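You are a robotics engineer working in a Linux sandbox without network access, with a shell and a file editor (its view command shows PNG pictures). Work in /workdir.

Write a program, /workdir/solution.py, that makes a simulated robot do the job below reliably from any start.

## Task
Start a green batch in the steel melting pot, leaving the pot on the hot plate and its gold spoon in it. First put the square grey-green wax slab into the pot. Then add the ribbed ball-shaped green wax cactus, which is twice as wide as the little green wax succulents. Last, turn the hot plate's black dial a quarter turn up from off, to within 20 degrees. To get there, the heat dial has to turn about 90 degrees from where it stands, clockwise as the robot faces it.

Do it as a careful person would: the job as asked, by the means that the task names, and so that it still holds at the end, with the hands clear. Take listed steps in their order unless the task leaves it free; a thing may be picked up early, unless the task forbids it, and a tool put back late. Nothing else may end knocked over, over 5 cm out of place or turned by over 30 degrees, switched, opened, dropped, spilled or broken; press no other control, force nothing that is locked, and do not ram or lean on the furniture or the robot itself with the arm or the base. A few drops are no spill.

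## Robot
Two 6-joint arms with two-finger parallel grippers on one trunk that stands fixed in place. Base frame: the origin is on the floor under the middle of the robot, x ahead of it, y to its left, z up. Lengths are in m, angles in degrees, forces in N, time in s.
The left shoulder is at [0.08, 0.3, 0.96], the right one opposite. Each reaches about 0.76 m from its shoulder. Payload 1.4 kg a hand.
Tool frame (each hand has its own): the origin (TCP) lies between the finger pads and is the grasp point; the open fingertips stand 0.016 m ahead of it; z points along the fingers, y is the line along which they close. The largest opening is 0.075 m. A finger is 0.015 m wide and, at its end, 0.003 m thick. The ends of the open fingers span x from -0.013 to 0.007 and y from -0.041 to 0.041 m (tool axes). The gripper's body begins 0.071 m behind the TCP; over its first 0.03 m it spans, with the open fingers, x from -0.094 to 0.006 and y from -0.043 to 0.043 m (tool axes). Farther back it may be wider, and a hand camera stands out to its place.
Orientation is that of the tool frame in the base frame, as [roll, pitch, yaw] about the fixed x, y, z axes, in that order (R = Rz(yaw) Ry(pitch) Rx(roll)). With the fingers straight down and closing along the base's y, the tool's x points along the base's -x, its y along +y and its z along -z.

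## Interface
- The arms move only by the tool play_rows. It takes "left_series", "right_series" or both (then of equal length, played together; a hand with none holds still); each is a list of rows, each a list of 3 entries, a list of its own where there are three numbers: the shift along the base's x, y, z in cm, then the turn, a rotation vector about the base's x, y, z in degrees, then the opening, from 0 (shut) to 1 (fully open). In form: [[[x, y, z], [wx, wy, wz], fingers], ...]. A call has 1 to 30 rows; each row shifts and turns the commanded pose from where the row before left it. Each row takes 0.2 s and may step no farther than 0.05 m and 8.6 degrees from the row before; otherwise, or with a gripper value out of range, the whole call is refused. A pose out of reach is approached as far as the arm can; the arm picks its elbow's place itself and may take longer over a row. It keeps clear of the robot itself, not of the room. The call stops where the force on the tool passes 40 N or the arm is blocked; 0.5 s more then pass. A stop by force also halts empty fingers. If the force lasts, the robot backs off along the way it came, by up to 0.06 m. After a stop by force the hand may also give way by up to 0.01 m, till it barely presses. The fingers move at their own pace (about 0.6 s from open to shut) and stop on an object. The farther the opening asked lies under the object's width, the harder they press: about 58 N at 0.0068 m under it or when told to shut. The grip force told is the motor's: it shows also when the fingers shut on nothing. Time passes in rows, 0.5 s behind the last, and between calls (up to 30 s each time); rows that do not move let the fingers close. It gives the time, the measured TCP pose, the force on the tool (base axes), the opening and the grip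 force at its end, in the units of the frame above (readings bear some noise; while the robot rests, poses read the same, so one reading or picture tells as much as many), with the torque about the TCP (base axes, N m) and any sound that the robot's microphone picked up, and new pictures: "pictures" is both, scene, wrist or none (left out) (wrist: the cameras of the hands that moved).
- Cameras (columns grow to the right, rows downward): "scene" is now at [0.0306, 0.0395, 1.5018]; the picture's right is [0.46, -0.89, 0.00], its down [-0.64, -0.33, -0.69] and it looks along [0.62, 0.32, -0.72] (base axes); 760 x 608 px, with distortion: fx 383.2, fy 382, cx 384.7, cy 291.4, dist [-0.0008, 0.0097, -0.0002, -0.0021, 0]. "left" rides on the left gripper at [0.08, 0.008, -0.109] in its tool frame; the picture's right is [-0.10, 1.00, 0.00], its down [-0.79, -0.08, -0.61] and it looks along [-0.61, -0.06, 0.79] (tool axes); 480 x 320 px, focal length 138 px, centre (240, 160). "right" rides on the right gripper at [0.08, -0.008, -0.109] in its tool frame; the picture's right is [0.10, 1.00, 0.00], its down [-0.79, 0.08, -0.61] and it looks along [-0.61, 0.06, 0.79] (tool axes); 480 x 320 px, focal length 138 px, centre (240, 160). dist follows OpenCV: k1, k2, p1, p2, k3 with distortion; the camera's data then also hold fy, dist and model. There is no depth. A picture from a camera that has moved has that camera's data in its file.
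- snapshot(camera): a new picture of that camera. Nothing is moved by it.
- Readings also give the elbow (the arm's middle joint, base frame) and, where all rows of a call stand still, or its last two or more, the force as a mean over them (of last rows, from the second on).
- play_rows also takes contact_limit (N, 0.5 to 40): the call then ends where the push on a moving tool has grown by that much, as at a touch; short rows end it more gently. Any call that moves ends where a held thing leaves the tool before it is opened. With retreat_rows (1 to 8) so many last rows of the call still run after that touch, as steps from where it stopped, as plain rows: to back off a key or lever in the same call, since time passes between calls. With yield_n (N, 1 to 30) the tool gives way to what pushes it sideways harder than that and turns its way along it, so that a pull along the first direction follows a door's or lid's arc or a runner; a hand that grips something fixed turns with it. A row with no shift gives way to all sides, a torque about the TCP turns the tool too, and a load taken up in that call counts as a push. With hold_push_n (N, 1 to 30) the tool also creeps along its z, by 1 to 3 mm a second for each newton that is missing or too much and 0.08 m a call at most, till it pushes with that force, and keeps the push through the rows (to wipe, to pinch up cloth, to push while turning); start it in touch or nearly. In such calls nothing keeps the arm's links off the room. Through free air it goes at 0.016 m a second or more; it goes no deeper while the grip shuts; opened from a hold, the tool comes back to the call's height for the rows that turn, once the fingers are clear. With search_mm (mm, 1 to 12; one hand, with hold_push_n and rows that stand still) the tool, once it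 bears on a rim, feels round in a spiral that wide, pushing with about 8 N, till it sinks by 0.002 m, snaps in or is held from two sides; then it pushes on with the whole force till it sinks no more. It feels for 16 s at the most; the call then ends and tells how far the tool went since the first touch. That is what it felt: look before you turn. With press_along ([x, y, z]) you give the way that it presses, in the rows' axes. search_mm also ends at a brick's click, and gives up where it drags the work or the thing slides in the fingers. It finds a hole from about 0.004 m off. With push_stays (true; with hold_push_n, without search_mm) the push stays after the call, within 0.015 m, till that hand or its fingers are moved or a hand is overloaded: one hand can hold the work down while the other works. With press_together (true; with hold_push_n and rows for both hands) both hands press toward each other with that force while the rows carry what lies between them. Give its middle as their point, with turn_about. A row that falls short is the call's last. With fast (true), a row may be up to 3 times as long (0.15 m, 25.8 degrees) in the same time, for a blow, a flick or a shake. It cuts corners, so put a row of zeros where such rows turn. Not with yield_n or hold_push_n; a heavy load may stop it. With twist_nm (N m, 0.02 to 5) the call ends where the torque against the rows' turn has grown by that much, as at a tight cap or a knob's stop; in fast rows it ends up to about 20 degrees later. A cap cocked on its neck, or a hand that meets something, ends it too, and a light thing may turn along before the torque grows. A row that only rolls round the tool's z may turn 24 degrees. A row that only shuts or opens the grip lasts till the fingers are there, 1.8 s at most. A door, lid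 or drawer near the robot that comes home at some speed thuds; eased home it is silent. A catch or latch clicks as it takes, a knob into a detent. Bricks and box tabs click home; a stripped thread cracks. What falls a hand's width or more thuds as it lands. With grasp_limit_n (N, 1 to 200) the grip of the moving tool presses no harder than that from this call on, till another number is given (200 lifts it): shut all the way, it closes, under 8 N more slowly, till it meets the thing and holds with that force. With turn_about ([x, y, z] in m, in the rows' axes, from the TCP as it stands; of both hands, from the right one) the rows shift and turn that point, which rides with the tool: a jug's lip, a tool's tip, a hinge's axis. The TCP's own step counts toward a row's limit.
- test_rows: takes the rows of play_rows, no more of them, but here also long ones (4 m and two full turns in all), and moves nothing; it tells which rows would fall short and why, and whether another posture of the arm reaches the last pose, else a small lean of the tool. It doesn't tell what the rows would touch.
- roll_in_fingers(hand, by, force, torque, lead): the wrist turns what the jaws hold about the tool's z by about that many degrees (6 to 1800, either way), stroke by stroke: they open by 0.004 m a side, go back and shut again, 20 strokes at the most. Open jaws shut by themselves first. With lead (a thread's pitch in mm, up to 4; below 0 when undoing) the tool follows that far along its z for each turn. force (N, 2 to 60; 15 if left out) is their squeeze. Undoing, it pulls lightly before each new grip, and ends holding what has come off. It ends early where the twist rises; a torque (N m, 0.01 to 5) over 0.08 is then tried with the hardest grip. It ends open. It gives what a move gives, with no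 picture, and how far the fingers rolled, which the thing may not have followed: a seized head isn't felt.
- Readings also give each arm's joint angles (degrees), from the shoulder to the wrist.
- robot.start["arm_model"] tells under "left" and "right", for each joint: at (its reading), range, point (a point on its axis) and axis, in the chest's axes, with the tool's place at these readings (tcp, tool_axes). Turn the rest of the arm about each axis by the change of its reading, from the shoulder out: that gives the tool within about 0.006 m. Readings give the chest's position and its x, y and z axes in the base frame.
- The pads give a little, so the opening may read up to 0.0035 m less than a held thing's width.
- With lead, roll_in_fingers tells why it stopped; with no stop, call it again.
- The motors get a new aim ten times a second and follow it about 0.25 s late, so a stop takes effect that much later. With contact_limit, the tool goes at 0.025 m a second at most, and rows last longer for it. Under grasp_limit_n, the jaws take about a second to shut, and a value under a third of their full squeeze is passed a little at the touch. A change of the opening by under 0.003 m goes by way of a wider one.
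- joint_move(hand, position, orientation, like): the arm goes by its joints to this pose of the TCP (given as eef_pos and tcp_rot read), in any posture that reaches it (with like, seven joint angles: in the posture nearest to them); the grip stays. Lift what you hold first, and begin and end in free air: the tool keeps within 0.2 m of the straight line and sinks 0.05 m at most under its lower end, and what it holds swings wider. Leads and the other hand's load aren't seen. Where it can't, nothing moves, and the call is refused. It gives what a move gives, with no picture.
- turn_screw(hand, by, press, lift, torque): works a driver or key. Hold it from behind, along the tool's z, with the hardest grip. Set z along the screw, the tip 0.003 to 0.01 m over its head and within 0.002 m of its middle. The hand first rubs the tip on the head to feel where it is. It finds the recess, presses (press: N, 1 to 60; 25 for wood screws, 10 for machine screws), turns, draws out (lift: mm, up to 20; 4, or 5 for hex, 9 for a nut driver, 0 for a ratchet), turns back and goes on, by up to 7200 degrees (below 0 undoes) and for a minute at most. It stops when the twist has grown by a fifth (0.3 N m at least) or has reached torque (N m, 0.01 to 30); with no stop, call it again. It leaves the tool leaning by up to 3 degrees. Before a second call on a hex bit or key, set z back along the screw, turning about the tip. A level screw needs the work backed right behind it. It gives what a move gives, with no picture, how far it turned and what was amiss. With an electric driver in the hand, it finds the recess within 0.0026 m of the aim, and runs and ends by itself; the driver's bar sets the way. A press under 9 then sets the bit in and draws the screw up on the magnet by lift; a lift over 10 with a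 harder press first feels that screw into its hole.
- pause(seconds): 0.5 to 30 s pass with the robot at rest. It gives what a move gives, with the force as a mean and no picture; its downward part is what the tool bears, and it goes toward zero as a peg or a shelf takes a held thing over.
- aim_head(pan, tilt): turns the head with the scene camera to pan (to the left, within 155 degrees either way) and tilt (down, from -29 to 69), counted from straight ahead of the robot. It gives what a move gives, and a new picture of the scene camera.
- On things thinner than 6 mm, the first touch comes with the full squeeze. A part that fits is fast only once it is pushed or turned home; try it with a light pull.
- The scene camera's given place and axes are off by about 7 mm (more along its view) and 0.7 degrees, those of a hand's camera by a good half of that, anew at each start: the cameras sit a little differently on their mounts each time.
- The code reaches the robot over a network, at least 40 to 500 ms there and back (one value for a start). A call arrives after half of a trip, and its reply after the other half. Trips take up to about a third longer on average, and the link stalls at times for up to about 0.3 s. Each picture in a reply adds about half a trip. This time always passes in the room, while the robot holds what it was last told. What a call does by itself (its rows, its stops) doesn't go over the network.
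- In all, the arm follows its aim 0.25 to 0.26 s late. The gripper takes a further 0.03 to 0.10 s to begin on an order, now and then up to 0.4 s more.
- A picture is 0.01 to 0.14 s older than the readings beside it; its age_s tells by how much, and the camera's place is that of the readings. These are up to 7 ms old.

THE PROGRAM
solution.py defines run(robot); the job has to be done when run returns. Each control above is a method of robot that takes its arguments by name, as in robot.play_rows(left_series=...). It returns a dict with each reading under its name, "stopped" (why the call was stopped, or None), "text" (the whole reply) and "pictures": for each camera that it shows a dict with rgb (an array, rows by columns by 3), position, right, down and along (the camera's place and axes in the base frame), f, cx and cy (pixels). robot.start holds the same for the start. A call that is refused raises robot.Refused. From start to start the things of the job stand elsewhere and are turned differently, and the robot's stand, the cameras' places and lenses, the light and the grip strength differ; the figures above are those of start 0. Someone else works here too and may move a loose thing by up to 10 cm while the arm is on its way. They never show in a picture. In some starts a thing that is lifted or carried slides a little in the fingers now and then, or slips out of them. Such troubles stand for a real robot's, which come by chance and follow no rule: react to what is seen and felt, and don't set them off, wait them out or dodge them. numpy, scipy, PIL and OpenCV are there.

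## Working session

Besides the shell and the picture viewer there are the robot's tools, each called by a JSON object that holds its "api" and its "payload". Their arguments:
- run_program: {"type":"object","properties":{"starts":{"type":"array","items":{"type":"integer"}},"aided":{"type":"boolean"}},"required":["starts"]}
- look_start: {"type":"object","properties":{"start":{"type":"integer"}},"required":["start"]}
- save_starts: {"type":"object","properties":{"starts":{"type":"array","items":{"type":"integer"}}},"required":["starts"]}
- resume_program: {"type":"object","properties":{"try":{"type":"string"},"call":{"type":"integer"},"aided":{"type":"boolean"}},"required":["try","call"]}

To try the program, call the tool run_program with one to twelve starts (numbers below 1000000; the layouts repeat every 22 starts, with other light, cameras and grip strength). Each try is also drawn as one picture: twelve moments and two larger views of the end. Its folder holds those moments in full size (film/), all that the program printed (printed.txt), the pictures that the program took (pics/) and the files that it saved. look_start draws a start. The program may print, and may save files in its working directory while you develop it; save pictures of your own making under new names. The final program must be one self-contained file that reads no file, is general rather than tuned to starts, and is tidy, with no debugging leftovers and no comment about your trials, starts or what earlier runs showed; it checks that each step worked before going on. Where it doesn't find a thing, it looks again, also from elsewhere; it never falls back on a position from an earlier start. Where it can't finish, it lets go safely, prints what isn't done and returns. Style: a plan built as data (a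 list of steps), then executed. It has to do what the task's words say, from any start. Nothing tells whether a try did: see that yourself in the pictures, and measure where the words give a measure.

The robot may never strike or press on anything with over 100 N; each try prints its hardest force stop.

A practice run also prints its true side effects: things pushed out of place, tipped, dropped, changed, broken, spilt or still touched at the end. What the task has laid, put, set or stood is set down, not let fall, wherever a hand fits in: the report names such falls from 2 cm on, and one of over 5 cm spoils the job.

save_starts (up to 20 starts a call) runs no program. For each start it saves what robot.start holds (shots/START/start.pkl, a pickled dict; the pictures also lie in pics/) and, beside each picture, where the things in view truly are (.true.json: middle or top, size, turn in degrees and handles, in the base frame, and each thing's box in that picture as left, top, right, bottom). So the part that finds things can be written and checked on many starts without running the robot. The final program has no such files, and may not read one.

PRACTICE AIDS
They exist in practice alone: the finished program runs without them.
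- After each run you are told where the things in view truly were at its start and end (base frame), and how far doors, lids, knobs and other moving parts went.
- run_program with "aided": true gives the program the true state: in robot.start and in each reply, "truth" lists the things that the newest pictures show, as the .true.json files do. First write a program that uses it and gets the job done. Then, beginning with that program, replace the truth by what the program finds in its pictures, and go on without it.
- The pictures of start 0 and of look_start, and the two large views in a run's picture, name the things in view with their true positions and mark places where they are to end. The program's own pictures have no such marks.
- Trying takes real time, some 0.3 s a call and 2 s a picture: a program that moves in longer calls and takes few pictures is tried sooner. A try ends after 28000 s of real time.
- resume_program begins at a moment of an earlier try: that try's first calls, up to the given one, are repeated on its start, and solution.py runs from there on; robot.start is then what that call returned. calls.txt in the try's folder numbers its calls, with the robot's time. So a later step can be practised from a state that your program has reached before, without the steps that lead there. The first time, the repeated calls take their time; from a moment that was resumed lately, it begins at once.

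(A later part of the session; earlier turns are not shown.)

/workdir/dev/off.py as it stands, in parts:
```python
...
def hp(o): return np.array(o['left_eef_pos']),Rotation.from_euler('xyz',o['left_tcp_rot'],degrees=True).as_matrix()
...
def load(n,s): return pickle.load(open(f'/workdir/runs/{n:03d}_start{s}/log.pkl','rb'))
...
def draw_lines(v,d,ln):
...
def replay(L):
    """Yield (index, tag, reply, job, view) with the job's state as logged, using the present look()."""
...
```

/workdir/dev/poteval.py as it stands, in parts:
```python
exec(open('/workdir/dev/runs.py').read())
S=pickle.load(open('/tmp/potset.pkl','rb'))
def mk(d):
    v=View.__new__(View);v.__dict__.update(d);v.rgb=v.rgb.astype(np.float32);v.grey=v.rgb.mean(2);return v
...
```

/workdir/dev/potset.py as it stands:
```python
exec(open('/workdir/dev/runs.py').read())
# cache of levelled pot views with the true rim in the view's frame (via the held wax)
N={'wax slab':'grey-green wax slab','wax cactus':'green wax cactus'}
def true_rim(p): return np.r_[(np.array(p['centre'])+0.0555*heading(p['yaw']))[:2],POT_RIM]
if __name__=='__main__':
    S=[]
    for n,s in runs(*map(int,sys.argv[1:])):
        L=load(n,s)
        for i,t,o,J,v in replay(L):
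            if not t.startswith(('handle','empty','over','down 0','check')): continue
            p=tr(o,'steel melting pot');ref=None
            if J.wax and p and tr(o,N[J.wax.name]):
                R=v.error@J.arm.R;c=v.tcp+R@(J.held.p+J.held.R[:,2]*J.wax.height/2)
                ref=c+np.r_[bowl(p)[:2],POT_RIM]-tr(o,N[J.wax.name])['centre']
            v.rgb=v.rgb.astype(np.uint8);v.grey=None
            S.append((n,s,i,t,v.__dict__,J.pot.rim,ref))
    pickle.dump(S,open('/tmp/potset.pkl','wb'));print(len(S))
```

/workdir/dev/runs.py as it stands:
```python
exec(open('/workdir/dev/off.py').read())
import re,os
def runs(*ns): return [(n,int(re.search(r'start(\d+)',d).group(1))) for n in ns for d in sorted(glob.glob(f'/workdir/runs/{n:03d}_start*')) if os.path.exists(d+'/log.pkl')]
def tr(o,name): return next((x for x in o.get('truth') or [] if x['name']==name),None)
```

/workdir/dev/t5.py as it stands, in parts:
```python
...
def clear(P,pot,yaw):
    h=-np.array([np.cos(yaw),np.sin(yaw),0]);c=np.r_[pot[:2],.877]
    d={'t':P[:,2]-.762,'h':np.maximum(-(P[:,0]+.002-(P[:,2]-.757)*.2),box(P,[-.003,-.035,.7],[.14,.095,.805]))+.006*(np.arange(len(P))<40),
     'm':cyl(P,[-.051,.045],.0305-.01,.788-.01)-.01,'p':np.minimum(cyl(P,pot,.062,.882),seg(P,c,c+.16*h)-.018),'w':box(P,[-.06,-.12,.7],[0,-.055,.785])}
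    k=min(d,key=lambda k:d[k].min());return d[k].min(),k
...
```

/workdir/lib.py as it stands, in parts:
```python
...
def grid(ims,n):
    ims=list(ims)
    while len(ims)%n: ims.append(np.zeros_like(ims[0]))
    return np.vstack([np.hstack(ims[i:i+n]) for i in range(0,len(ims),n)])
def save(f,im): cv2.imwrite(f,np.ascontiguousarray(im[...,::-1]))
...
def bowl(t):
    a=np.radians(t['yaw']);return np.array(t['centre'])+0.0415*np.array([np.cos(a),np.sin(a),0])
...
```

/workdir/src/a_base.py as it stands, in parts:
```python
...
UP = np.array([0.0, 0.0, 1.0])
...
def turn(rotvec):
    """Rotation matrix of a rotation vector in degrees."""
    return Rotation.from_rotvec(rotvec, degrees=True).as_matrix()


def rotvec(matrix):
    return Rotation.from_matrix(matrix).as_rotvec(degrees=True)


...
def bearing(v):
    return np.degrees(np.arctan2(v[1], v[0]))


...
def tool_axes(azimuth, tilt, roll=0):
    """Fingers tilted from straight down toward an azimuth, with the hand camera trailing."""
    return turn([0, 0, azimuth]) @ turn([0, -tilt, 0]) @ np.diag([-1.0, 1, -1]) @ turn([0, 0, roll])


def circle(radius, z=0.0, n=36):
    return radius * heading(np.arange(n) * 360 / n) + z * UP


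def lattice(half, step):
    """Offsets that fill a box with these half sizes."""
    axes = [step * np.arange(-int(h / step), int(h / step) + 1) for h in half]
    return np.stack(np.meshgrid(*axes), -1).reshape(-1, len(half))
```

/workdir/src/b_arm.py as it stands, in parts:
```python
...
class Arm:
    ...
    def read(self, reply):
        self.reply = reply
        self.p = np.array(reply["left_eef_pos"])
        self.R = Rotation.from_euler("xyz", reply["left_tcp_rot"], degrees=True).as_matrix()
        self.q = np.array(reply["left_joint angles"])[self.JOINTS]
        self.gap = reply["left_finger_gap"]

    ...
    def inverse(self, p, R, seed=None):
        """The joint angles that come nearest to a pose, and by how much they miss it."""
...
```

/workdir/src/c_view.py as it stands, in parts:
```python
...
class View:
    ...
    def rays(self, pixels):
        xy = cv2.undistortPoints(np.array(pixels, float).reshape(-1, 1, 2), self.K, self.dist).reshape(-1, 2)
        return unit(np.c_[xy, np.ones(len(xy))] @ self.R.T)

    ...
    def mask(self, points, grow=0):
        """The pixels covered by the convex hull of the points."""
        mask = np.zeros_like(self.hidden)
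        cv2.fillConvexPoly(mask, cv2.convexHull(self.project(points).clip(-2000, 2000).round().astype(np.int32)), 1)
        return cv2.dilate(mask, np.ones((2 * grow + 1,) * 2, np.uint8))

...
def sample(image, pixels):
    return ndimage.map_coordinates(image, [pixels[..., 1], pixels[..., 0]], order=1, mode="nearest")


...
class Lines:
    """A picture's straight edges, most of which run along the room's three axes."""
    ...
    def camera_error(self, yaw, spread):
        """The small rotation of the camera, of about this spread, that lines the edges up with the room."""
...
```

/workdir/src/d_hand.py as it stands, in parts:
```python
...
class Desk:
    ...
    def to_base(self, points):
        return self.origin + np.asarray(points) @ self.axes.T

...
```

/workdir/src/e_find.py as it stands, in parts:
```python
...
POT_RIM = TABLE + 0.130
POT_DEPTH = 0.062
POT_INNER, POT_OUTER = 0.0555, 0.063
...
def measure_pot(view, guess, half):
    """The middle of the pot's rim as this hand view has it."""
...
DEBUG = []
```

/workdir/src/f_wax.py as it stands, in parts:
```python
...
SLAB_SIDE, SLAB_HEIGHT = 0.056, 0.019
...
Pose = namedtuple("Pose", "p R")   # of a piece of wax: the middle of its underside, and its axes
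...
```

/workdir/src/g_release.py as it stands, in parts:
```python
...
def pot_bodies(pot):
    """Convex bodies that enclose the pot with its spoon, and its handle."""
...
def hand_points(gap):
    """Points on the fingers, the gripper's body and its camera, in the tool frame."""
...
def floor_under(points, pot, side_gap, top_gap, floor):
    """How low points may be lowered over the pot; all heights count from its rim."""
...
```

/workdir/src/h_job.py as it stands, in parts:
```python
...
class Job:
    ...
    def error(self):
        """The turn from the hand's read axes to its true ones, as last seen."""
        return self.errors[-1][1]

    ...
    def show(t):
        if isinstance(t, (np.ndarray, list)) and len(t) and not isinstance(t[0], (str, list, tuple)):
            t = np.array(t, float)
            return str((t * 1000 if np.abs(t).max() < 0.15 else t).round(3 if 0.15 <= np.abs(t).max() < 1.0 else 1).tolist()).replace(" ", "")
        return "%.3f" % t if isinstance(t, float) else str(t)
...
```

```bash
cd /workdir; cat > /tmp/t2.py <<'E'
exec(open('/workdir/dev/runs.py').read())
for n,s in [(18,37),(18,40),(18,34),(17,100)]:
    L=load(n,s)
    last=[x for x in replay(L) if x[1].startswith('over')]
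    for k in range(len(last)):
      for i,t,o,J,v in replay(L):
        if i==last[k][0]: break
      wax=J.wax;held=J.held;pot=J.pot;arm=J.arm;error=v.error
      floor=-POT_DEPTH if wax is Slab else SLAB_HEIGHT+.006-POT_DEPTH
      hand = hand_points(wax.width + 0.002);body = held.p + wax.body @ held.R.T;middle = held.p + held.R[:, 2] * wax.height / 2
      radial = bearing(pot.rim - arm.points[0]);places = lattice((0.024, 0.024, 0), 0.004)
      print(n,s,t,pot.rim,rotvec(error),held.p)
      for tilt in range(50,86,3):
        R = tool_axes(radial, tilt, 0)
        tcp = places - R @ middle * [1, 1, 0]
        for points, gaps in ((hand, (0.006, 0.006, -POT_DEPTH)), (body, (0.004, 0.002, floor))):
            cloud = tcp[:, None] + points @ R.T
            lift = (floor_under(cloud, pot, *gaps) - cloud[..., 2]).max(1)
            tcp[:, 2] += lift if points is hand else np.maximum(lift, 0)
        cost = tcp[:, 2] + (R @ middle)[2] + 0.15 * np.linalg.norm(places, axis=1)
        b=cost.argmin();low=(tcp[b]+body@R.T)[:,2].min()
        arm.limits[2,0]=5
        el=[arm.inverse(pot.rim+tcp[b]+h*UP,error.T@R) for h in (0,.025,.08)]
        print('  ',tilt,'tcp',(tcp[b]*1e3).round(0),'mid %.0f low-floor %.0f'%((tcp[b]+R@middle)[2]*1e3,(low-floor)*1e3),'elbow',[(round(q[2]),round(m*1e3)) for q,m in el])
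E
python /tmp/t2.py
```

```text
18 37 over wax slab [0.7658 0.1855 0.8682] [ 0.0356 -2.6873 -1.4501] [ 0.0226 -0.0032  0.0172]
   50 tcp [ 4.  5. -7.] mid -28 low-floor 9 elbow [(5, 37), (5, 41), (5, 52)]
   53 tcp [ 3.  2. -6.] mid -27 low-floor 10 elbow [(5, 28), (5, 32), (5, 42)]
   56 tcp [ 2.  2. -5.] mid -27 low-floor 10 elbow [(5, 19), (5, 22), (5, 33)]
   59 tcp [ 5.  2. -2.] mid -24 low-floor 12 elbow [(27, 12), (5, 16), (5, 27)]
   62 tcp [ 3.  2. -1.] mid -24 low-floor 12 elbow [(14, 1), (19, 5), (5, 17)]
   65 tcp [ 2. -2. -0.] mid -23 low-floor 13 elbow [(34, 0), (29, 0), (21, 7)]
   68 tcp [1. 2. 3.] mid -20 low-floor 15 elbow [(44, 0), (41, 0), (27, 0)]
   71 tcp [ 4. -1.  2.] mid -20 low-floor 15 elbow [(48, 0), (46, 0), (36, 0)]
   74 tcp [-1.  3.  9.] mid -13 low-floor 22 elbow [(56, 0), (55, 0), (48, 0)]
   77 tcp [-2.  3. 17.] mid -5 low-floor 30 elbow [(61, 0), (59, 0), (53, 0)]
   80 tcp [-4.  3. 24.] mid 2 low-floor 38 elbow [(64, 0), (63, 0), (58, 0)]
   83 tcp [-5.  3. 32.] mid 10 low-floor 45 elbow [(67, 0), (66, 0), (62, 0)]
18 40 over wax slab [0.7623 0.1807 0.8755] [-1.1663 -0.5992 -1.006 ] [ 0.0187 -0.0013  0.0188]
   50 tcp [ 0.  4. -7.] mid -26 low-floor 12 elbow [(5, 28), (5, 31), (5, 43)]
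   53 tcp [-1.  0. -7.] mid -26 low-floor 11 elbow [(5, 18), (5, 22), (5, 33)]
   56 tcp [-2.  1. -4.] mid -24 low-floor 13 elbow [(22, 8), (5, 13), (5, 24)]
   59 tcp [ 1.  1. -4.] mid -23 low-floor 14 elbow [(14, 1), (18, 5), (5, 18)]
   62 tcp [ 4.  1. -3.] mid -23 low-floor 14 elbow [(30, 0), (22, 0), (6, 12)]
   65 tcp [ 3.  1. -0.] mid -20 low-floor 16 elbow [(41, 0), (38, 0), (14, 1)]
   68 tcp [6. 1. 0.] mid -19 low-floor 17 elbow [(46, 0), (43, 0), (31, 0)]
   71 tcp [-3.  1.  4.] mid -15 low-floor 21 elbow [(57, 0), (55, 0), (48, 0)]
   74 tcp [-4.  2.  9.] mid -10 low-floor 26 elbow [(61, 0), (60, 0), (54, 0)]
   77 tcp [-5.  2. 17.] mid -2 low-floor 34 elbow [(65, 0), (64, 0), (58, 0)]
   80 tcp [-6.  2. 24.] mid 6 low-floor 42 elbow [(68, 0), (67, 0), (62, 0)]
   83 tcp [-7.  2. 32.] mid 13 low-floor 50 elbow [(71, 0), (70, 0), (65, 0)]
18 40 over wax cactus [0.7618 0.178  0.8766] [-1.222  -0.4581 -1.1616] [ 0.0027 -0.0009  0.0236]
   50 tcp [-9.  3. -5.] mid -8 low-floor 9 elbow [(5, 21), (5, 25), (5, 37)]
   53 tcp [-5.  3. -6.] mid -9 low-floor 8 elbow [(5, 15), (5, 19), (5, 30)]
   56 tcp [-5.  3. -4.] mid -6 low-floor 9 elbow [(17, 4), (24, 9), (5, 22)]
   59 tcp [ 3.  3. -4.] mid -6 low-floor 9 elbow [(14, 2), (20, 6), (5, 19)]
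   62 tcp [-1. -1. -2.] mid -3 low-floor 11 elbow [(36, 0), (31, 0), (20, 6)]
   65 tcp [ 3. -1. -2.] mid -2 low-floor 11 elbow [(41, 0), (38, 0), (14, 0)]
   68 tcp [ 3. -1.  0.] mid 1 low-floor 13 elbow [(48, 0), (46, 0), (35, 0)]
   71 tcp [ 3. -1.  2.] mid 3 low-floor 15 elbow [(53, 0), (52, 0), (44, 0)]
   74 tcp [-13.   3.   9.] mid 11 low-floor 22 elbow [(66, 0), (65, 0), (59, 0)]
   77 tcp [-13.   3.  17.] mid 20 low-floor 30 elbow [(69, 0), (68, 0), (63, 0)]
   80 tcp [-13.   3.  24.] mid 28 low-floor 38 elbow [(71, 0), (70, 0), (66, 0)]
   83 tcp [-12.   3.  32.] mid 36 low-floor 45 elbow [(73, 0), (73, 0), (68, 0)]
18 34 over wax slab [0.7604 0.1889 0.8821] [ 5.236   0.1283 -2.0736] [ 0.0167 -0.0005  0.0191]
   50 tcp [ 3.  4. -7.] mid -25 low-floor 13 elbow [(5, 23), (5, 27), (5, 39)]
   53 tcp [-2.  0. -6.] mid -25 low-floor 13 elbow [(5, 11), (5, 15), (5, 26)]
   56 tcp [ 1.  0. -5.] mid -24 low-floor 13 elbow [(14, 2), (21, 7), (5, 20)]
   59 tcp [ 0.  0. -3.] mid -22 low-floor 15 elbow [(33, 0), (26, 0), (5, 11)]
   62 tcp [-1.  1. -1.] mid -19 low-floor 17 elbow [(44, 0), (40, 0), (16, 0)]
   65 tcp [ 2.  1. -0.] mid -19 low-floor 18 elbow [(48, 0), (45, 0), (33, 0)]
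   68 tcp [-3.  1.  3.] mid -16 low-floor 20 elbow [(57, 0), (55, 0), (46, 0)]
   71 tcp [-4.  1.  4.] mid -14 low-floor 22 elbow [(61, 0), (60, 0), (53, 0)]
   74 tcp [-5.  1.  9.] mid -9 low-floor 27 elbow [(65, 0), (64, 0), (58, 0)]
   77 tcp [-6.  1. 17.] mid -1 low-floor 35 elbow [(68, 0), (67, 0), (62, 0)]
   80 tcp [-7.  1. 24.] mid 7 low-floor 43 elbow [(71, 0), (70, 0), (65, 0)]
   83 tcp [-7.  2. 32.] mid 15 low-floor 51 elbow [(73, 0), (73, 0), (68, 0)]
18 34 over wax cactus [0.7598 0.189  0.8836] [ 5.2545  0.2302 -1.5893] [ 0.0096 -0.0008  0.0209]
   50 tcp [-10.   2.  -6.] mid -13 low-floor 4 elbow [(5, 12), (5, 17), (5, 29)]
   53 tcp [-7.  2. -5.] mid -11 low-floor 5 elbow [(17, 4), (5, 11), (5, 23)]
   56 tcp [-7.  2. -4.] mid -11 low-floor 5 elbow [(30, 0), (18, 0), (5, 14)]
   59 tcp [-7.  2. -2.] mid -9 low-floor 6 elbow [(42, 0), (37, 0), (14, 2)]
   62 tcp [-8.  2. -1.] mid -7 low-floor 7 elbow [(49, 0), (46, 0), (33, 0)]
   65 tcp [ 4.  2. -2.] mid -7 low-floor 6 elbow [(47, 0), (45, 0), (32, 0)]
   68 tcp [4. 2. 0.] mid -5 low-floor 8 elbow [(53, 0), (51, 0), (42, 0)]
   71 tcp [4. 2. 2.] mid -2 low-floor 10 elbow [(58, 0), (56, 0), (49, 0)]
   74 tcp [-9.  2.  9.] mid 5 low-floor 16 elbow [(68, 0), (66, 0), (61, 0)]
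   77 tcp [-9.  2. 17.] mid 13 low-floor 24 elbow [(70, 0), (69, 0), (64, 0)]
   80 tcp [-9.  2. 24.] mid 21 low-floor 31 elbow [(73, 0), (72, 0), (67, 0)]
   83 tcp [-9.  2. 32.] mid 29 low-floor 39 elbow [(75, 0), (74, 0), (69, 0)]
17 100 over wax slab [0.7539 0.1804 0.8786] [ 2.0463  3.1376 -1.516 ] [ 0.0122 -0.0003  0.0234]
   50 tcp [-8.  1. -6.] mid -23 low-floor 15 elbow [(14, 1), (19, 5), (5, 19)]
   53 tcp [-5.  1. -4.] mid -21 low-floor 17 elbow [(31, 0), (21, 0), (5, 13)]
   56 tcp [-5.  1. -4.] mid -21 low-floor 17 elbow [(43, 0), (39, 0), (14, 1)]
   59 tcp [-6.  1. -2.] mid -19 low-floor 18 elbow [(51, 0), (48, 0), (36, 0)]
   62 tcp [-3.  1. -1.] mid -17 low-floor 20 elbow [(55, 0), (52, 0), (43, 0)]
   65 tcp [-4.  2.  1.] mid -15 low-floor 22 elbow [(60, 0), (58, 0), (51, 0)]
   68 tcp [-5.  2.  3.] mid -13 low-floor 24 elbow [(64, 0), (63, 0), (57, 0)]
   71 tcp [-6.  2.  4.] mid -11 low-floor 26 elbow [(68, 0), (67, 0), (62, 0)]
   74 tcp [-10.   2.   9.] mid -5 low-floor 31 elbow [(73, 0), (72, 0), (68, 0)]
   77 tcp [-11.   2.  17.] mid 3 low-floor 39 elbow [(75, 0), (75, 0), (71, 0)]
   80 tcp [-12.   2.  24.] mid 11 low-floor 48 elbow [(77, 0), (77, 0), (73, 0)]
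   83 tcp [-12.   2.  32.] mid 19 low-floor 56 elbow [(79, 0), (79, 0), (75, 0)]
17 100 over wax cactus [0.7608 0.1833 0.8747] [ 2.2588  3.274  -0.8027] [ 0.0099 -0.0003  0.0203]
   50 tcp [-2.  1. -8.] mid -15 low-floor 4 elbow [(6, 12), (5, 15), (5, 26)]
   53 tcp [-3.  1. -7.] mid -14 low-floor 4 elbow [(14, 1), (16, 4), (5, 17)]
   56 tcp [-7.  1. -4.] mid -10 low-floor 7 elbow [(40, 0), (35, 0), (14, 3)]
   59 tcp [-7.  2. -2.] mid -8 low-floor 8 elbow [(48, 0), (45, 0), (32, 0)]
   62 tcp [ 0.  2. -2.] mid -8 low-floor 7 elbow [(49, 0), (46, 0), (35, 0)]
   65 tcp [ 4.  2. -1.] mid -6 low-floor 8 elbow [(52, 0), (50, 0), (41, 0)]
   68 tcp [4. 2. 0.] mid -4 low-floor 9 elbow [(56, 0), (55, 0), (48, 0)]
   71 tcp [4. 2. 2.] mid -2 low-floor 10 elbow [(60, 0), (59, 0), (54, 0)]
   74 tcp [-8.  2.  9.] mid 5 low-floor 17 elbow [(69, 0), (68, 0), (64, 0)]
   77 tcp [-9.  2. 17.] mid 14 low-floor 25 elbow [(72, 0), (71, 0), (67, 0)]
   80 tcp [-9.  2. 24.] mid 22 low-floor 32 elbow [(74, 0), (73, 0), (69, 0)]
   83 tcp [-9.  2. 32.] mid 30 low-floor 40 elbow [(75, 0), (75, 0), (72, 0)]
```

```bash
cd /workdir; for d in runs/016* runs/017* runs/018*; do echo == $d; grep -E "^(look|grip|STOP|lifted)" $d/say.txt | cut -d'|' -f1 | awk '{printf "%s %s %s; ", $1,$2,$3}'; echo; done
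```

```text
== runs/016_start22
look 0.120 [6.6,-1.8,-0.0]; look 0.045 [0.1,-0.4,-0.2]; grip 0.054 21.900; lifted 0.054 [12.2,-0.4,19.0]; look 0.120 [9.1,6.4,1.3]; look 0.045 [-1.1,0.8,-1.9]; grip 0.051 22.200; lifted 0.051 [8.8,-1.2,19.2]; 
== runs/016_start23
look 0.120 [17.2,-11.0,-2.6]; look 0.045 [-0.2,-1.1,0.0]; grip 0.054 22.700; lifted 0.054 [9.6,-0.2,20.5]; look 0.120 [23.2,-21.5,-3.0]; look 0.045 [-1.1,-0.7,-1.7]; grip 0.050 23.200; lifted 0.050 [11.0,-1.3,17.5]; 
== runs/016_start25
look 0.120 [-3.8,-5.5,-0.0]; look 0.045 [-0.9,-2.1,-1.0]; grip 0.054 22.300; lifted 0.054 [15.0,-0.3,19.3]; look 0.120 [-7.4,0.4,0.1]; look 0.045 [-1.5,2.2,-0.6]; grip 0.049 22.000; look 0.120 [-1.0,-4.7,-4.2]; look 0.045 None; look 0.120 [-5.1,-1.7,-3.7]; look 0.045 [-4.7,1.4,2.7]; grip 0.049 22.700; lifted 0.049 [11.6,-1.0,18.9]; 
== runs/016_start28
look 0.120 [8.5,-1.3,-3.4]; look 0.045 [0.5,-3.4,-0.4]; grip 0.054 21.300; lifted 0.054 [9.8,-0.5,19.5]; look 0.120 [20.7,5.7,-1.9]; look 0.045 [-0.8,-2.7,0.8]; grip 0.050 22.200; lifted 0.050 [11.3,-0.9,20.7]; 
== runs/016_start39
look 0.120 [-5.6,4.0,-2.2]; look 0.045 [0.8,-0.5,0.1]; grip 0.054 25.200; lifted 0.054 [9.5,-0.3,19.1]; look 0.120 [2.2,-12.9,-8.3]; look 0.045 [-2.5,0.5,1.7]; grip 0.051 24.100; lifted 0.051 [8.1,-1.0,21.6]; 
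== runs/016_start42
look 0.120 [5.4,-10.1,-1.2]; look 0.045 [-1.5,-1.7,0.7]; grip 0.054 21.500; lifted 0.054 [11.6,-0.3,19.5]; look 0.120 [-3.0,-2.3,1.8]; look 0.045 [-0.5,-2.5,-0.1]; grip 0.051 22.000; lifted 0.051 [6.6,-0.6,22.9]; 
== runs/017_start100
look 0.120 [4.7,-5.2,-1.2]; look 0.045 [1.4,0.7,-0.0]; grip 0.054 21.400; lifted 0.054 [12.5,-0.4,20.2]; look 0.120 [15.7,-0.8,-2.7]; look 0.045 [0.3,-1.8,0.8]; grip 0.051 17.500; lifted 0.051 [9.5,-1.0,18.2]; 
== runs/018_start26
look 0.120 [5.8,-8.7,-3.1]; look 0.045 [-0.1,-0.5,0.1]; grip 0.054 23.200; lifted 0.054 [11.5,0.1,19.4]; look 0.120 [4.1,12.9,10.5]; look 0.045 [0.1,1.8,-1.0]; grip 0.051 17.400; lifted 0.051 [2.9,-0.7,25.0]; 
== runs/018_start34
look 0.120 [10.7,3.5,-1.5]; look 0.045 [2.5,2.4,0.2]; grip 0.054 21.700; lifted 0.054 [13.6,-0.7,19.5]; look 0.120 [17.8,15.9,-1.5]; look 0.045 [0.4,1.8,-0.7]; grip 0.051 16.400; lifted 0.051 [9.1,-0.9,18.9]; 
== runs/018_start36
look 0.120 [-6.1,-2.2,-1.6]; look 0.045 [-0.3,-0.5,-0.5]; grip 0.053 23.500; lifted 0.053 [9.4,-0.2,19.0]; look 0.120 [-0.1,-4.4,-2.5]; look 0.045 [-1.5,1.5,-0.3]; grip 0.051 16.700; lifted 0.051 [9.4,-0.9,18.9]; 
== runs/018_start37
look 0.120 [13.5,2.2,-3.7]; look 0.045 [-0.6,-1.7,1.2]; grip 0.054 25.000; lifted 0.054 [18.5,-1.7,18.5]; 
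== runs/018_start38
look 0.120 [-11.3,-8.2,-1.8]; look 0.045 [0.9,0.0,0.6]; grip 0.053 23.300; lifted 0.053 [11.5,-0.3,21.3]; look 0.120 [3.5,29.4,3.1]; look 0.045 [-7.5,-2.5,4.6]; grip 0.051 17.100; lifted 0.051 [7.7,-0.8,21.4]; 
== runs/018_start40
look 0.120 [-0.7,-12.8,-0.6]; look 0.045 [-1.0,-2.5,0.4]; grip 0.054 23.700; lifted 0.054 [15.4,-0.9,19.0]; look 0.120 [-1.2,-9.2,-2.5]; look 0.045 [-1.5,-3.2,1.2]; grip 0.051 19.300; lifted 0.051 [3.6,-1.1,21.6]; 
== runs/018_start41
look 0.120 [0.3,4.5,-3.6]; look 0.045 [-2.9,-3.8,-0.1]; grip 0.054 21.200; lifted 0.054 [11.0,0.2,20.1]; look 0.120 [-0.2,24.1,5.1]; look 0.045 [-2.1,-1.4,-0.4]; grip 0.051 16.600; lifted 0.051 [8.3,-0.6,19.0]; 
== runs/018_start61
look 0.120 [-9.7,20.9,-0.0]; look 0.045 [1.9,-2.3,-2.5]; grip 0.053 25.600; lifted 0.053 [11.7,-0.2,20.0]; look 0.120 [-0.1,9.9,-9.9]; look 0.045 [-3.3,0.6,1.0]; grip 0.051 20.000; lifted 0.051 [8.2,-0.8,20.0]; 
```

```bash
cd /workdir; for d in runs/018*; do echo == $d; grep -E "^(dial|angle)" $d/say.txt | sed 's/ *| */|/' | awk '/^dial/{split($0,a,"|"); n=split(a[2],b,","); printf "%s %s m%s ", $1,$2,b[n]} /^angle/{printf "a=%.0f/%s\n",$2,$3}' | tr '\n' ';' | cut -c1-700; echo; done
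```

```text
== runs/018_start26
dial0 [-3.4,-5.9,8.6] m1.41)] dial1 [4.9,-0.3,3.3] m0.86)] dial2 [1.1,0.3,0.0] m1.0)] a=-1/[0.0];dial2 [-1.0,-0.0,1.4] m1.14)] a=7/[7.1];dial2 [0.1,0.4,-0.2] m1.13)] a=25/[25.9];dial2 [-0.8,-0.6,0.7] m1.1)] a=44/[45.2];dial2 [0.4,0.1,-0.4] m0.99)] a=65/[65.3];dial2 [-0.8,-0.3,0.2] m0.99)] a=83/[84.0];

== runs/018_start34
dial0 [18.5,-6.7,2.2] m1.41)] dial1 [1.3,0.1,1.1] m1.02)] dial2 [-1.0,1.6,-1.3] m1.12)] a=-2/[0.0];dial2 [-0.5,-2.0,2.5] m1.27)] a=11/[12.4];dial2 [0.2,0.9,-0.6] m1.13)] a=26/[26.2];dial2 [-1.2,-0.3,-0.2] m1.15)] a=31/[31.9];dial2 [1.5,0.4,-0.1] m1.15)] a=42/[43.7];dial2 [-0.0,-0.1,1.1] m1.12)] a=59/[58.7];dial2 [-0.5,-0.2,-0.1] m1.13)] a=68/[69.3];dial2 [-0.1,-0.4,-0.0] m1.13)] a=83/[84.3];

== runs/018_start36
dial0 [-8.2,3.1,-1.2] m1.36)] dial1 [1.7,-2.0,-1.8] m0.82)] dial2 [-0.7,2.0,0.2] m1.02)] a=-2/[0.0];dial2 [-1.6,-0.2,1.1] m1.14)] a=10/[10.6];dial2 [-1.7,-0.7,-0.3] m1.14)] a=31/[31.6];dial2 [1.4,0.9,-0.2] m1.0)] a=40/[40.5];dial2 [-0.1,-0.2,-0.1] m1.13)] a=61/[60.6];dial2 [-0.8,-0.3,0.7] m1.04)] a=76/[77.9];dial2 [0.6,0.3,-0.4] m1.02)] a=93/[94.0];

== runs/018_start37

== runs/018_start38
dial0 [-9.3,9.2,10.7] m1.26)] dial1 [2.5,0.2,4.5] m0.9)] dial2 [1.2,0.9,0.6] m1.11)] a=-3/[0.0];dial2 [-2.5,-1.4,1.1] m1.08)] a=14/[16.0];dial2 [1.6,0.8,-0.6] m1.09)] a=31/[31.8];dial2 [0.2,0.3,-0.1] m1.08)] a=53/[54.6];dial2 [-0.0,0.5,0.6] m1.11)] a=72/[74.0];dial2 [-0.5,-0.9,0.5] m1.08)] a=92/[94.6];

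== runs/018_start40

== runs/018_start41
dial0 [0.6,-0.4,6.6] m1.4)] dial1 [1.4,2.5,2.1] m0.86)] dial2 [0.6,0.6,0.4] m1.12)] a=-2/[0.0];dial2 [-1.2,-1.4,1.2] m1.15)] a=7/[7.6];dial2 [1.1,1.1,-0.5] m1.14)] a=28/[28.6];dial2 [-0.6,-0.3,0.1] m1.13)] a=43/[43.9];dial2 [0.3,0.7,-0.2] m1.11)] a=60/[59.8];dial2 [-0.0,-0.2,-0.1] m1.11)] a=71/[72.9];dial2 [0.3,0.4,-0.4] m1.12)] a=89/[90.7];

== runs/018_start61
dial0 [13.4,15.3,-13.1] m1.36)] dial1 [1.0,-0.7,-5.0] m0.9)] dial2 [-0.2,0.2,-0.1] m1.09)] a=-3/[0.0];dial2 [-0.3,0.1,0.8] m1.11)] a=9/[9.7];dial2 [-0.3,0.4,-0.6] m1.13)] a=30/[31.4];dial2 [-0.3,0.0,0.2] m1.1)] a=52/[54.2];dial2 [0.4,-0.8,0.1] m1.1)] a=71/[72.9];dial2 [-0.0,0.6,-0.2] m1.12)] a=91/[93.4];
```

```bash
cd /workdir; cat > dev/endtoend.py <<'E'
exec(open('/workdir/dev/runs.py').read())
N={'wax slab':'grey-green wax slab','wax cactus':'green wax cactus'}
for n,s in runs(*map(int,sys.argv[1:])):
    L=load(n,s);out=[];p0=None
    for i,(t,o) in enumerate(L):
        p=tr(o,'steel melting pot')
        if p is not None and p0 is None: p0=p
        if t!='bottom': continue
        S=o['state'];wax=Slab if 'slab' in S['wax'] else Cactus;w=tr(o,N[S['wax']])
        P,R=hp(o);R=S['error']@R;held=Pose(*S['held']);c=P+R@(held.p+held.R[:,2]*wax.height/2)-S['pot'][0]
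        if w is None or p is None: out.append('n/a');continue
        tc=np.array(w['centre'])-np.r_[bowl(p)[:2],POT_RIM];A=turn([0,0,bearing(P-[.08,.3,0])])
        out.append('%s plan %s err %s potmoved %s'%(wax.name[4:],((c@A)*1e3).round(0),(((tc-c)@A)*1e3).round(0),((bowl(p)-bowl(p0))[:2]*1e3).round(0)))
    print(n,s,' | '.join(out))
E
python dev/endtoend.py 16 17 18; python dev/potset.py 13 14 16 17 18
```

```text
16 22 slab plan [  5.   1. -14.] err [-10.  -2.  -1.] potmoved [0. 0.] | cactus plan [ 5.  2. -3.] err [-12.   0.  -2.] potmoved [0. 1.]
16 23 slab plan [ -7.  -0. -30.] err [-1.  2. -1.] potmoved [0. 0.] | cactus plan [-10.  -1. -16.] err [-4. -0. -0.] potmoved [0. 0.]
16 25 slab plan [ -1.  -0. -23.] err [-5. -0.  1.] potmoved [0. 0.] | cactus plan [ -6.  -2. -12.] err [-7. -1. -1.] potmoved [0. 0.]
16 28 slab plan [ -3.  -0. -21.] err [-3.  3. -0.] potmoved [0. 0.] | cactus plan [ -1.  -0. -16.] err [-7.  3.  0.] potmoved [0. 0.]
16 39 slab plan [ -2.   1. -15.] err [-1. -4.  0.] potmoved [0. 0.] | cactus plan [ -3.  -1. -12.] err [-0. -2. -0.] potmoved [0. 0.]
16 42 slab plan [ -2.   3. -26.] err [-2.  2.  0.] potmoved [0. 0.] | cactus plan [ -5.  -1. -24.] err [-4.  1. -0.] potmoved [0. 0.]
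17 100 slab plan [ -1.   1. -14.] err [-17.  -7.  -1.] potmoved [0. 1.] | cactus plan [ 3. -1. -2.] err [-28.  -6.  -0.] potmoved [-1.  1.]
18 26 slab plan [ -5.   0. -29.] err [-2. -1.  1.] potmoved [0. 0.] | cactus plan [ -2.   0. -21.] err [-4.  0.  1.] potmoved [-1.  1.]
18 34 slab plan [ -0.  -0. -19.] err [-4.  3. -0.] potmoved [0. 0.] | cactus plan [1. 1. 0.] err [-11.  -0.  -1.] potmoved [0. 0.]
18 36 slab plan [ -7.  -1. -31.] err [-2.  1.  1.] potmoved [0. 0.] | cactus plan [-16.  -2. -21.] err [-0. -0. -1.] potmoved [0. 0.]
18 37 
18 38 slab plan [ -6.  -0. -32.] err [-1. -2.  1.] potmoved [0. 0.] | cactus plan [-10.  -1. -20.] err [-2. -2. -0.] potmoved [0. 0.]
18 40 slab plan [  1.   0. -16.] err [-4.  1.  0.] potmoved [0. 0.]
18 41 slab plan [ -2.  12. -24.] err [ 0.  1. -0.] potmoved [0. 0.] | cactus plan [ -7.   0. -22.] err [-2.  1. -0.] potmoved [1. 1.]
18 61 slab plan [ -0.  -1. -18.] err [-0. -1.  1.] potmoved [0. 0.] | cactus plan [ 0. -0. -5.] err [-7.  2. -1.] potmoved [0. 0.]
209
```

```bash
cd /workdir; cat > dev/stages.py <<'E'
exec(open('/workdir/dev/runs.py').read())
N={'wax slab':'grey-green wax slab','wax cactus':'green wax cactus'}
rows=[]
for n,s in runs(*map(int,sys.argv[1:])):
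    L=load(n,s)
    for i,(t,o) in enumerate(L):
        if t!='bottom': continue
        p=tr(o,'steel melting pot');S=o['state'];wax=Slab if 'slab' in S['wax'] else Cactus;w=tr(o,N[S['wax']])
        if w is None or p is None: continue
        P,R=hp(o);R=S['error']@R;held=Pose(*S['held']);ref=P+R@(held.p+held.R[:,2]*wax.height/2)+np.r_[bowl(p)[:2],POT_RIM]-w['centre']
        A=turn([0,0,bearing(P-[.08,.3,0])])
        j=max(k for k in range(i) if L[k][0].startswith('over'))
        est=[L[k][1]['state']['pot'][0] for k in (j,j+1,j+2,i)]
        e=np.array([(x-ref)@A*1e3 for x in est]);rows.append(e)
        print(n,s,wax.name[4:8],'tilt %.0f'%np.degrees(np.arccos(-R[2,2])),*[x.round(0) for x in e])
rows=np.array(rows);print('prev, over, d40, d12');print(rows.mean(0).round(1));print(rows.std(0).round(1))
E
python dev/stages.py 16 17 18
```

```text
16 22 slab tilt 62 [-17.   1.   0.] [-9.  1. -1.] [-10.  -1.   1.] [-10.  -2.  -1.]
16 22 cact tilt 62 [-10.   1.  -1.] [-10.  -1.  -2.] [-10.   1.  -1.] [-12.   0.  -2.]
16 23 slab tilt 38 [-8.  5.  1.] [-1.  5. -2.] [-1.  5. -1.] [-1.  2. -1.]
16 23 cact tilt 36 [-3. -0. -0.] [-2.  1. -2.] [-3.  0. -0.] [-4. -0. -0.]
16 25 slab tilt 56 [-11.  -3.  -2.] [-6.  0. -2.] [-5.  0.  0.] [-5. -0.  1.]
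16 25 cact tilt 53 [-7.  0. -1.] [-6. -3. -3.] [-6. -0. -1.] [-7. -1. -1.]
16 28 slab tilt 53 [-9.  5.  1.] [-2.  4. -2.] [-3.  3. -0.] [-3.  3. -0.]
16 28 cact tilt 50 [-6.  0.  0.] [-6. -0. -1.] [-6.  3. -0.] [-7.  3.  0.]
16 39 slab tilt 56 [-12.  -2.   4.] [-4. -3.  1.] [-5. -5.  0.] [-1. -4.  0.]
16 39 cact tilt 55 [-3. -3. -0.] [-4. -5. -0.] [-1. -4. -1.] [-0. -2. -0.]
16 42 slab tilt 44 [-13.   9.   9.] [-3.  7.  1.] [-3.  5.  1.] [-2.  2.  0.]
16 42 cact tilt 37 [-5. -1. -0.] [-4. -0. -1.] [-4.  0. -0.] [-4.  1. -0.]
17 100 slab tilt 57 [-7. -5. -3.] [-6. -2. -3.] [-14.  -6.  -0.] [-17.  -7.  -1.]
17 100 cact tilt 54 [-4. -1. -8.] [-13.  -5.  -3.] [-25.  -3.  -0.] [-28.  -6.  -0.]
18 26 slab tilt 49 [-3.  3.  0.] [-4.  3.  1.] [-4. -1.  2.] [-2. -1.  1.]
18 26 cact tilt 46 [-6. -3.  2.] [-6. -2.  1.] [-5. -0.  1.] [-4.  0.  1.]
18 34 slab tilt 62 [-4.  2. -2.] [-3.  2. -1.] [-3.  3.  0.] [-4.  3. -0.]
18 34 cact tilt 62 [-10.   1.  -2.] [-9. -1. -3.] [-9.  1. -3.] [-11.  -0.  -1.]
18 36 slab tilt 38 [-1. -1.  1.] [-2.  0. -0.] [-1.  1.  1.] [-2.  1.  1.]
18 36 cact tilt 34 [ 0.  0. -1.] [ 1. -3. -2.] [-0. -3. -1.] [-0. -0. -1.]
18 38 slab tilt 41 [-4. -2.  2.] [-4.  1.  1.] [-0. -3.  2.] [-1. -2.  1.]
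18 38 cact tilt 35 [-7. -3.  2.] [-7. -3.  1.] [-4. -3.  1.] [-2. -2. -0.]
18 40 slab tilt 65 [-4.  3. -1.] [-6.  3. -0.] [-3.  2. -0.] [-4.  1.  0.]
18 41 slab tilt 47 [-0.  3.  0.] [-0.  3. -1.] [0. 4. 1.] [ 0.  1. -0.]
18 41 cact tilt 44 [-2.  1.  1.] [-2. -2. -0.] [-2.  1.  1.] [-2.  1. -0.]
18 61 slab tilt 59 [-2. -3.  2.] [-3.  0.  2.] [ 0. -2.  1.] [-0. -1.  1.]
18 61 cact tilt 56 [-6.  4.  1.] [-7.  3. -1.] [-6.  4. -1.] [-7.  2. -1.]
prev, over, d40, d12
[[-6.   0.4  0.2]
 [-4.8  0.2 -0.9]
 [-5.  -0.1 -0. ]
 [-5.2 -0.3 -0.2]]
[[4.1 3.1 2.8]
 [3.1 2.9 1.4]
 [5.3 2.9 1. ]
 [6.  2.5 0.8]]
```

```bash
cd /workdir; cat > /tmp/t3.py <<'E'
exec(open('/workdir/dev/poteval.py').read())
ims=[]
for n,s,i,t,d,guess,ref in S:
    if (s in (100,22) or (s==37)) and ref is not None:
        v=mk(d);half=0.03 if not t.startswith('down') else 0.015 if '0.04' in t else 0
        DEBUG.clear();rim=measure_pot(v,ref,half)
        if rim is None: rim=ref
        ims.append(show(v,[ref+circle(POT_INNER,-.002,36),ref+circle(POT_OUTER,-.001,36),rim+circle(POT_OUTER,-.001,36)],half=95,k=2.1,txt=f'{s} {t} {((rim-ref)*1e3).round(0)} {DEBUG[-1][0] if not np.isscalar(DEBUG[-1]) else 0}'))
save('/tmp/a.png',grid(ims[:16],4));print(len(ims))
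E
python /tmp/t3.py
```

```text
14
```

View /tmp/a.png

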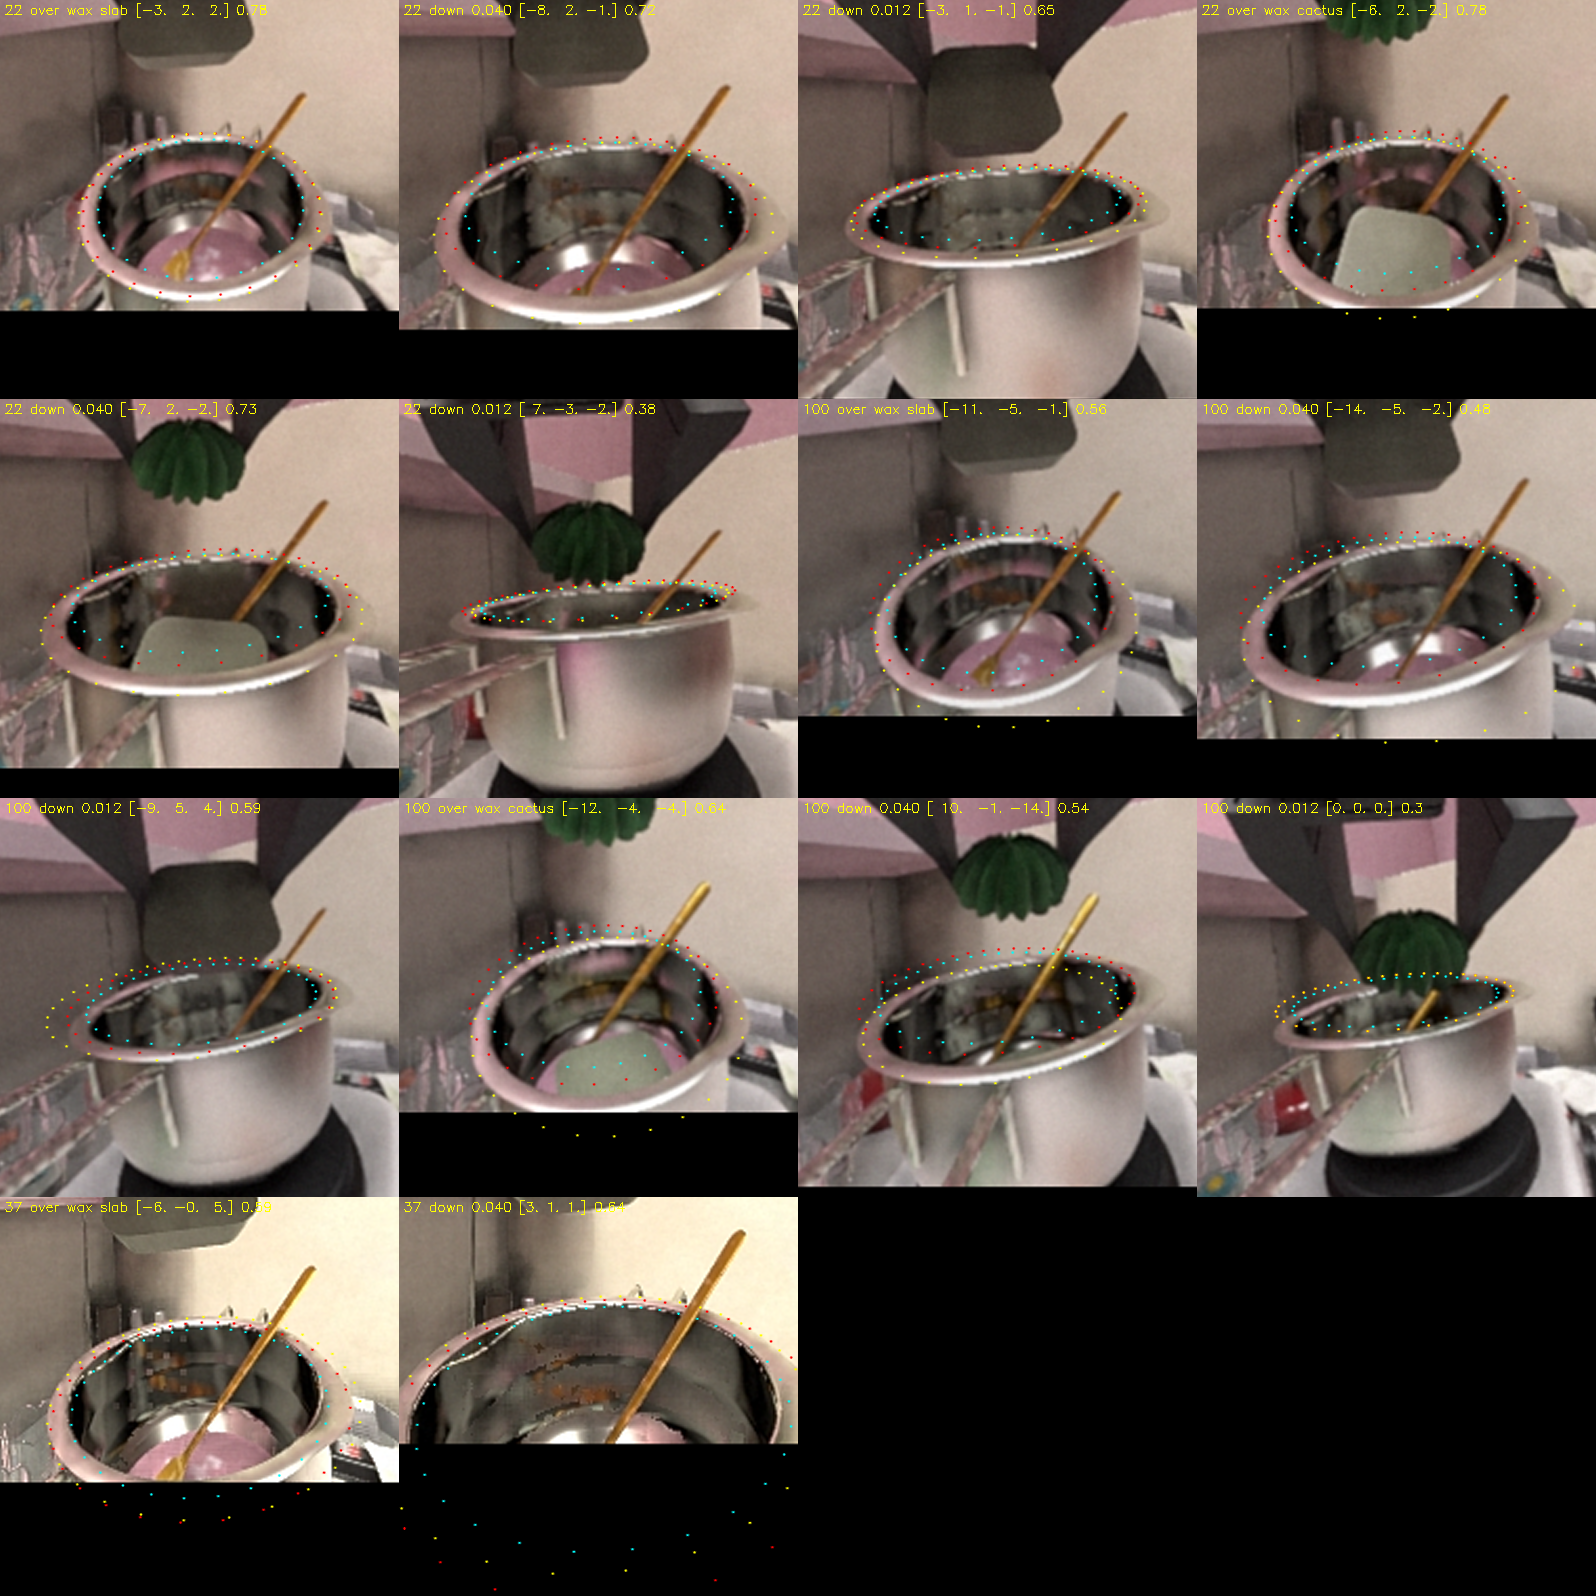

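```bash
cd /workdir; cut -c1-200 runs/017_start100/say.txt | head -32; cat > /tmp/t3.py <<'E'
exec(open('/workdir/dev/runs.py').read())
L=load(17,100);ims=[]
for i,t,o,J,v in replay(L):
    if t.startswith(('handle','empty','over','down','dial0')):
        askew=pot_bodies(J.pot);mask=sum(v.mask(b,grow=6) for b in askew);corner=J.desk.to_base([-0.12,-0.22,0])-v.pos
        ln=Lines(v,lambda px:(sample(mask,px)>0)|(np.cross(corner,v.rays(px))[:,2]<0))
        w=rotvec(ln.camera_error(J.desk.yaw,3.0)@v.error)
        print(i,t,rotvec(v.error).round(1),w.round(1),len(ln.length),J.desk.yaw)
        ims.append(draw_lines(v,J.desk,ln))
save('/tmp/a.png',grid(ims[:9],3))
E
python /tmp/t3.py
```

```text
survey 45.500 [0.714,0.118,0.778] 0.85842603 [0.744,0.192,0.88]   | [0.63]
pot [11.4,-5.0,-8.5] [1.5,2.6,-1.5]   | [[0.03,0.47,1.33],[0.19,0.39],0.71,(0.7,[0.9,2.5,0.5])]
pot [-2.7,-8.7,3.1] [1.6,3.3,-1.8]   | [0.72,(0.61,[4.8,1.8,-1.4])]
handle 136 0.1892106 0.076550834   | []
pot [0.7,2.2,4.0] [2.4,3.0,-0.8]   | [0.73,(0.58,[2.2,2.2,-0.5])]
spoon -82.410 0.3727921 -0.06399174   | []
look 0.120 [4.7,-5.2,-1.2] [3.3,-0.3,-3.2]   | [[0.05],(1.0,0.96,-0.001),(1.0,0.96,-0.001)]
look 0.045 [1.4,0.7,-0.0] [3.7,-0.4,-3.5]   | [[0.05],(1.0,0.98,-0.001),(1.0,0.98,-0.001)]
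grip 0.054 21.400 [12.3,1.6,19.7]   | []
lifted 0.054 [12.5,-0.4,20.2]   | [('held',0.93,[-0.5,-0.7,1.0,-0.4,2.3,0.7])]
pot [1.5,3.1,0.1] [2.0,3.1,-1.5]   | [('held',0.51,[-0.1,0.2,3.0,-0.0,-0.8,-0.3]),0.71,(0.59,[4.5,3.1,-1.4])]
spoon -80.237 0.36570302 -0.08734703   | []
plan [-6.3,1.2,-2.4] -0.044 [12.2,-0.3,23.4]   | [((0),(59),(0))]
down 0.040 [-8.4,-3.1,3.3] [1.5,4.0,-1.1] [0.3,-0.8,83.6]   | [('held',0.64,[-1.7,0.2,1.3,0.3,1.2,0.3]),0.61,(0.47,[-2.4,1.4,0.3])]
plan [-7.0,1.2,-3.6] -0.044 [11.0,-0.2,24.4]   | [((0),(56),(0))]
down 0.012 [-2.6,-0.6,-1.0] [1.5,4.0,-1.1] [0.5,0.4,55.3]   | [('held',0.69,[1.0,-0.2,-2.6,0.1,2.4,0.1]),(0.48,[-2.6,-0.6,-1.0])]
bottom [2.0,0.6,5.6] [1.4,0.4,2.4]   | []
pot [16.5,3.6,-6.2] [2.2,3.1,-1.5]   | [0.74,(0.71,[3.0,3.6,-1.7])]
spoon -78.178 0.36537513 0.074962616   | []
look 0.120 [15.7,-0.8,-2.7] [3.2,2.2,-3.4]   | [[0.14],(0.9,0.86,-0.003),(0.9,0.87,-0.003)]
look 0.045 [0.3,-1.8,0.8] [2.9,2.0,-3.3]   | [[0.2],(0.65,0.88,-0.002),(0.65,0.89,-0.002)]
grip 0.051 17.500 [6.8,-0.0,19.5]   | []
lifted 0.051 [9.5,-1.0,18.2]   | [('held',0.63,[0.6,-1.1,-0.4,-0.1,6.3,0.4])]
pot [-9.7,-2.7,5.3] [2.3,3.3,-0.8]   | [('held',0.81,[-0.8,0.8,2.8,0.0,3.9,-0.3]),0.72,(0.62,[2.3,1.8,0.8])]
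spoon -74.170 0.35188767 0.07651067   | []
plan [-6.6,2.7,-4.1] -0.030 [9.9,-0.3,20.3]   | [((-10),(56),(0))]
down 0.040 [-11.8,3.9,2.7] [1.2,3.4,-1.0] [-0.3,1.6,68.0]   | [('held',0.78,[-1.6,0.0,1.1,-0.0,2.6,-0.1]),0.56,(0.44,[0.2,2.4,-0.3])]
plan [-7.7,3.0,-5.7] -0.030 [9.2,-0.2,20.9]   | [((-10),(53),(0))]
down 0.012 [-3.4,-2.3,-0.2] [1.1,3.5,-0.9] [-0.0,-0.3,40.2]   | [('held',0.68,[-0.7,-0.2,0.1,-0.3,1.9,1.3]),(0.41,[-3.4,-2.3,-0.2])]
bottom [2.3,-1.4,9.6] [0.9,0.3,1.3]   | []
pot [23.5,1.5,-9.2] [2.3,3.2,-0.6]   | [0.69,(0.76,[5.5,3.0,-3.2])]
spoon -75.178 0.355128 0.47771713   | []
3 handle [ 1.5  2.6 -1.5] [ 4.   0.3 -3. ] 71 45.5
4 handle [ 1.6  3.3 -1.8] [ 4.7  0.4 -1.7] 48 45.5
5 empty [ 2.4  3.  -0.8] [4.7 0.5 0.8] 35 45.5
11 over wax slab [ 2.   3.1 -1.5] [ 5.   0.3 -2. ] 31 45.5
12 down 0.040 [ 1.5  4.  -1.1] [ 5.2  0.8 -2.1] 29 45.5
13 down 0.012 [ 1.5  4.  -1.1] [ 5.3  0.5 -1.1] 33 45.5
23 over wax cactus [ 2.3  3.3 -0.8] [ 5.3  0.4 -0.8] 27 45.5
24 down 0.040 [ 1.2  3.4 -0.9] [ 4.1 -0.2  1.1] 28 45.5
25 down 0.012 [ 1.1  3.5 -0.9] [ 4.3  0.4 -0.5] 20 45.5
30 dial0 [ 5.2  1.3 -2. ] [ 5.3  1.2 -2. ] 69 45.5
```

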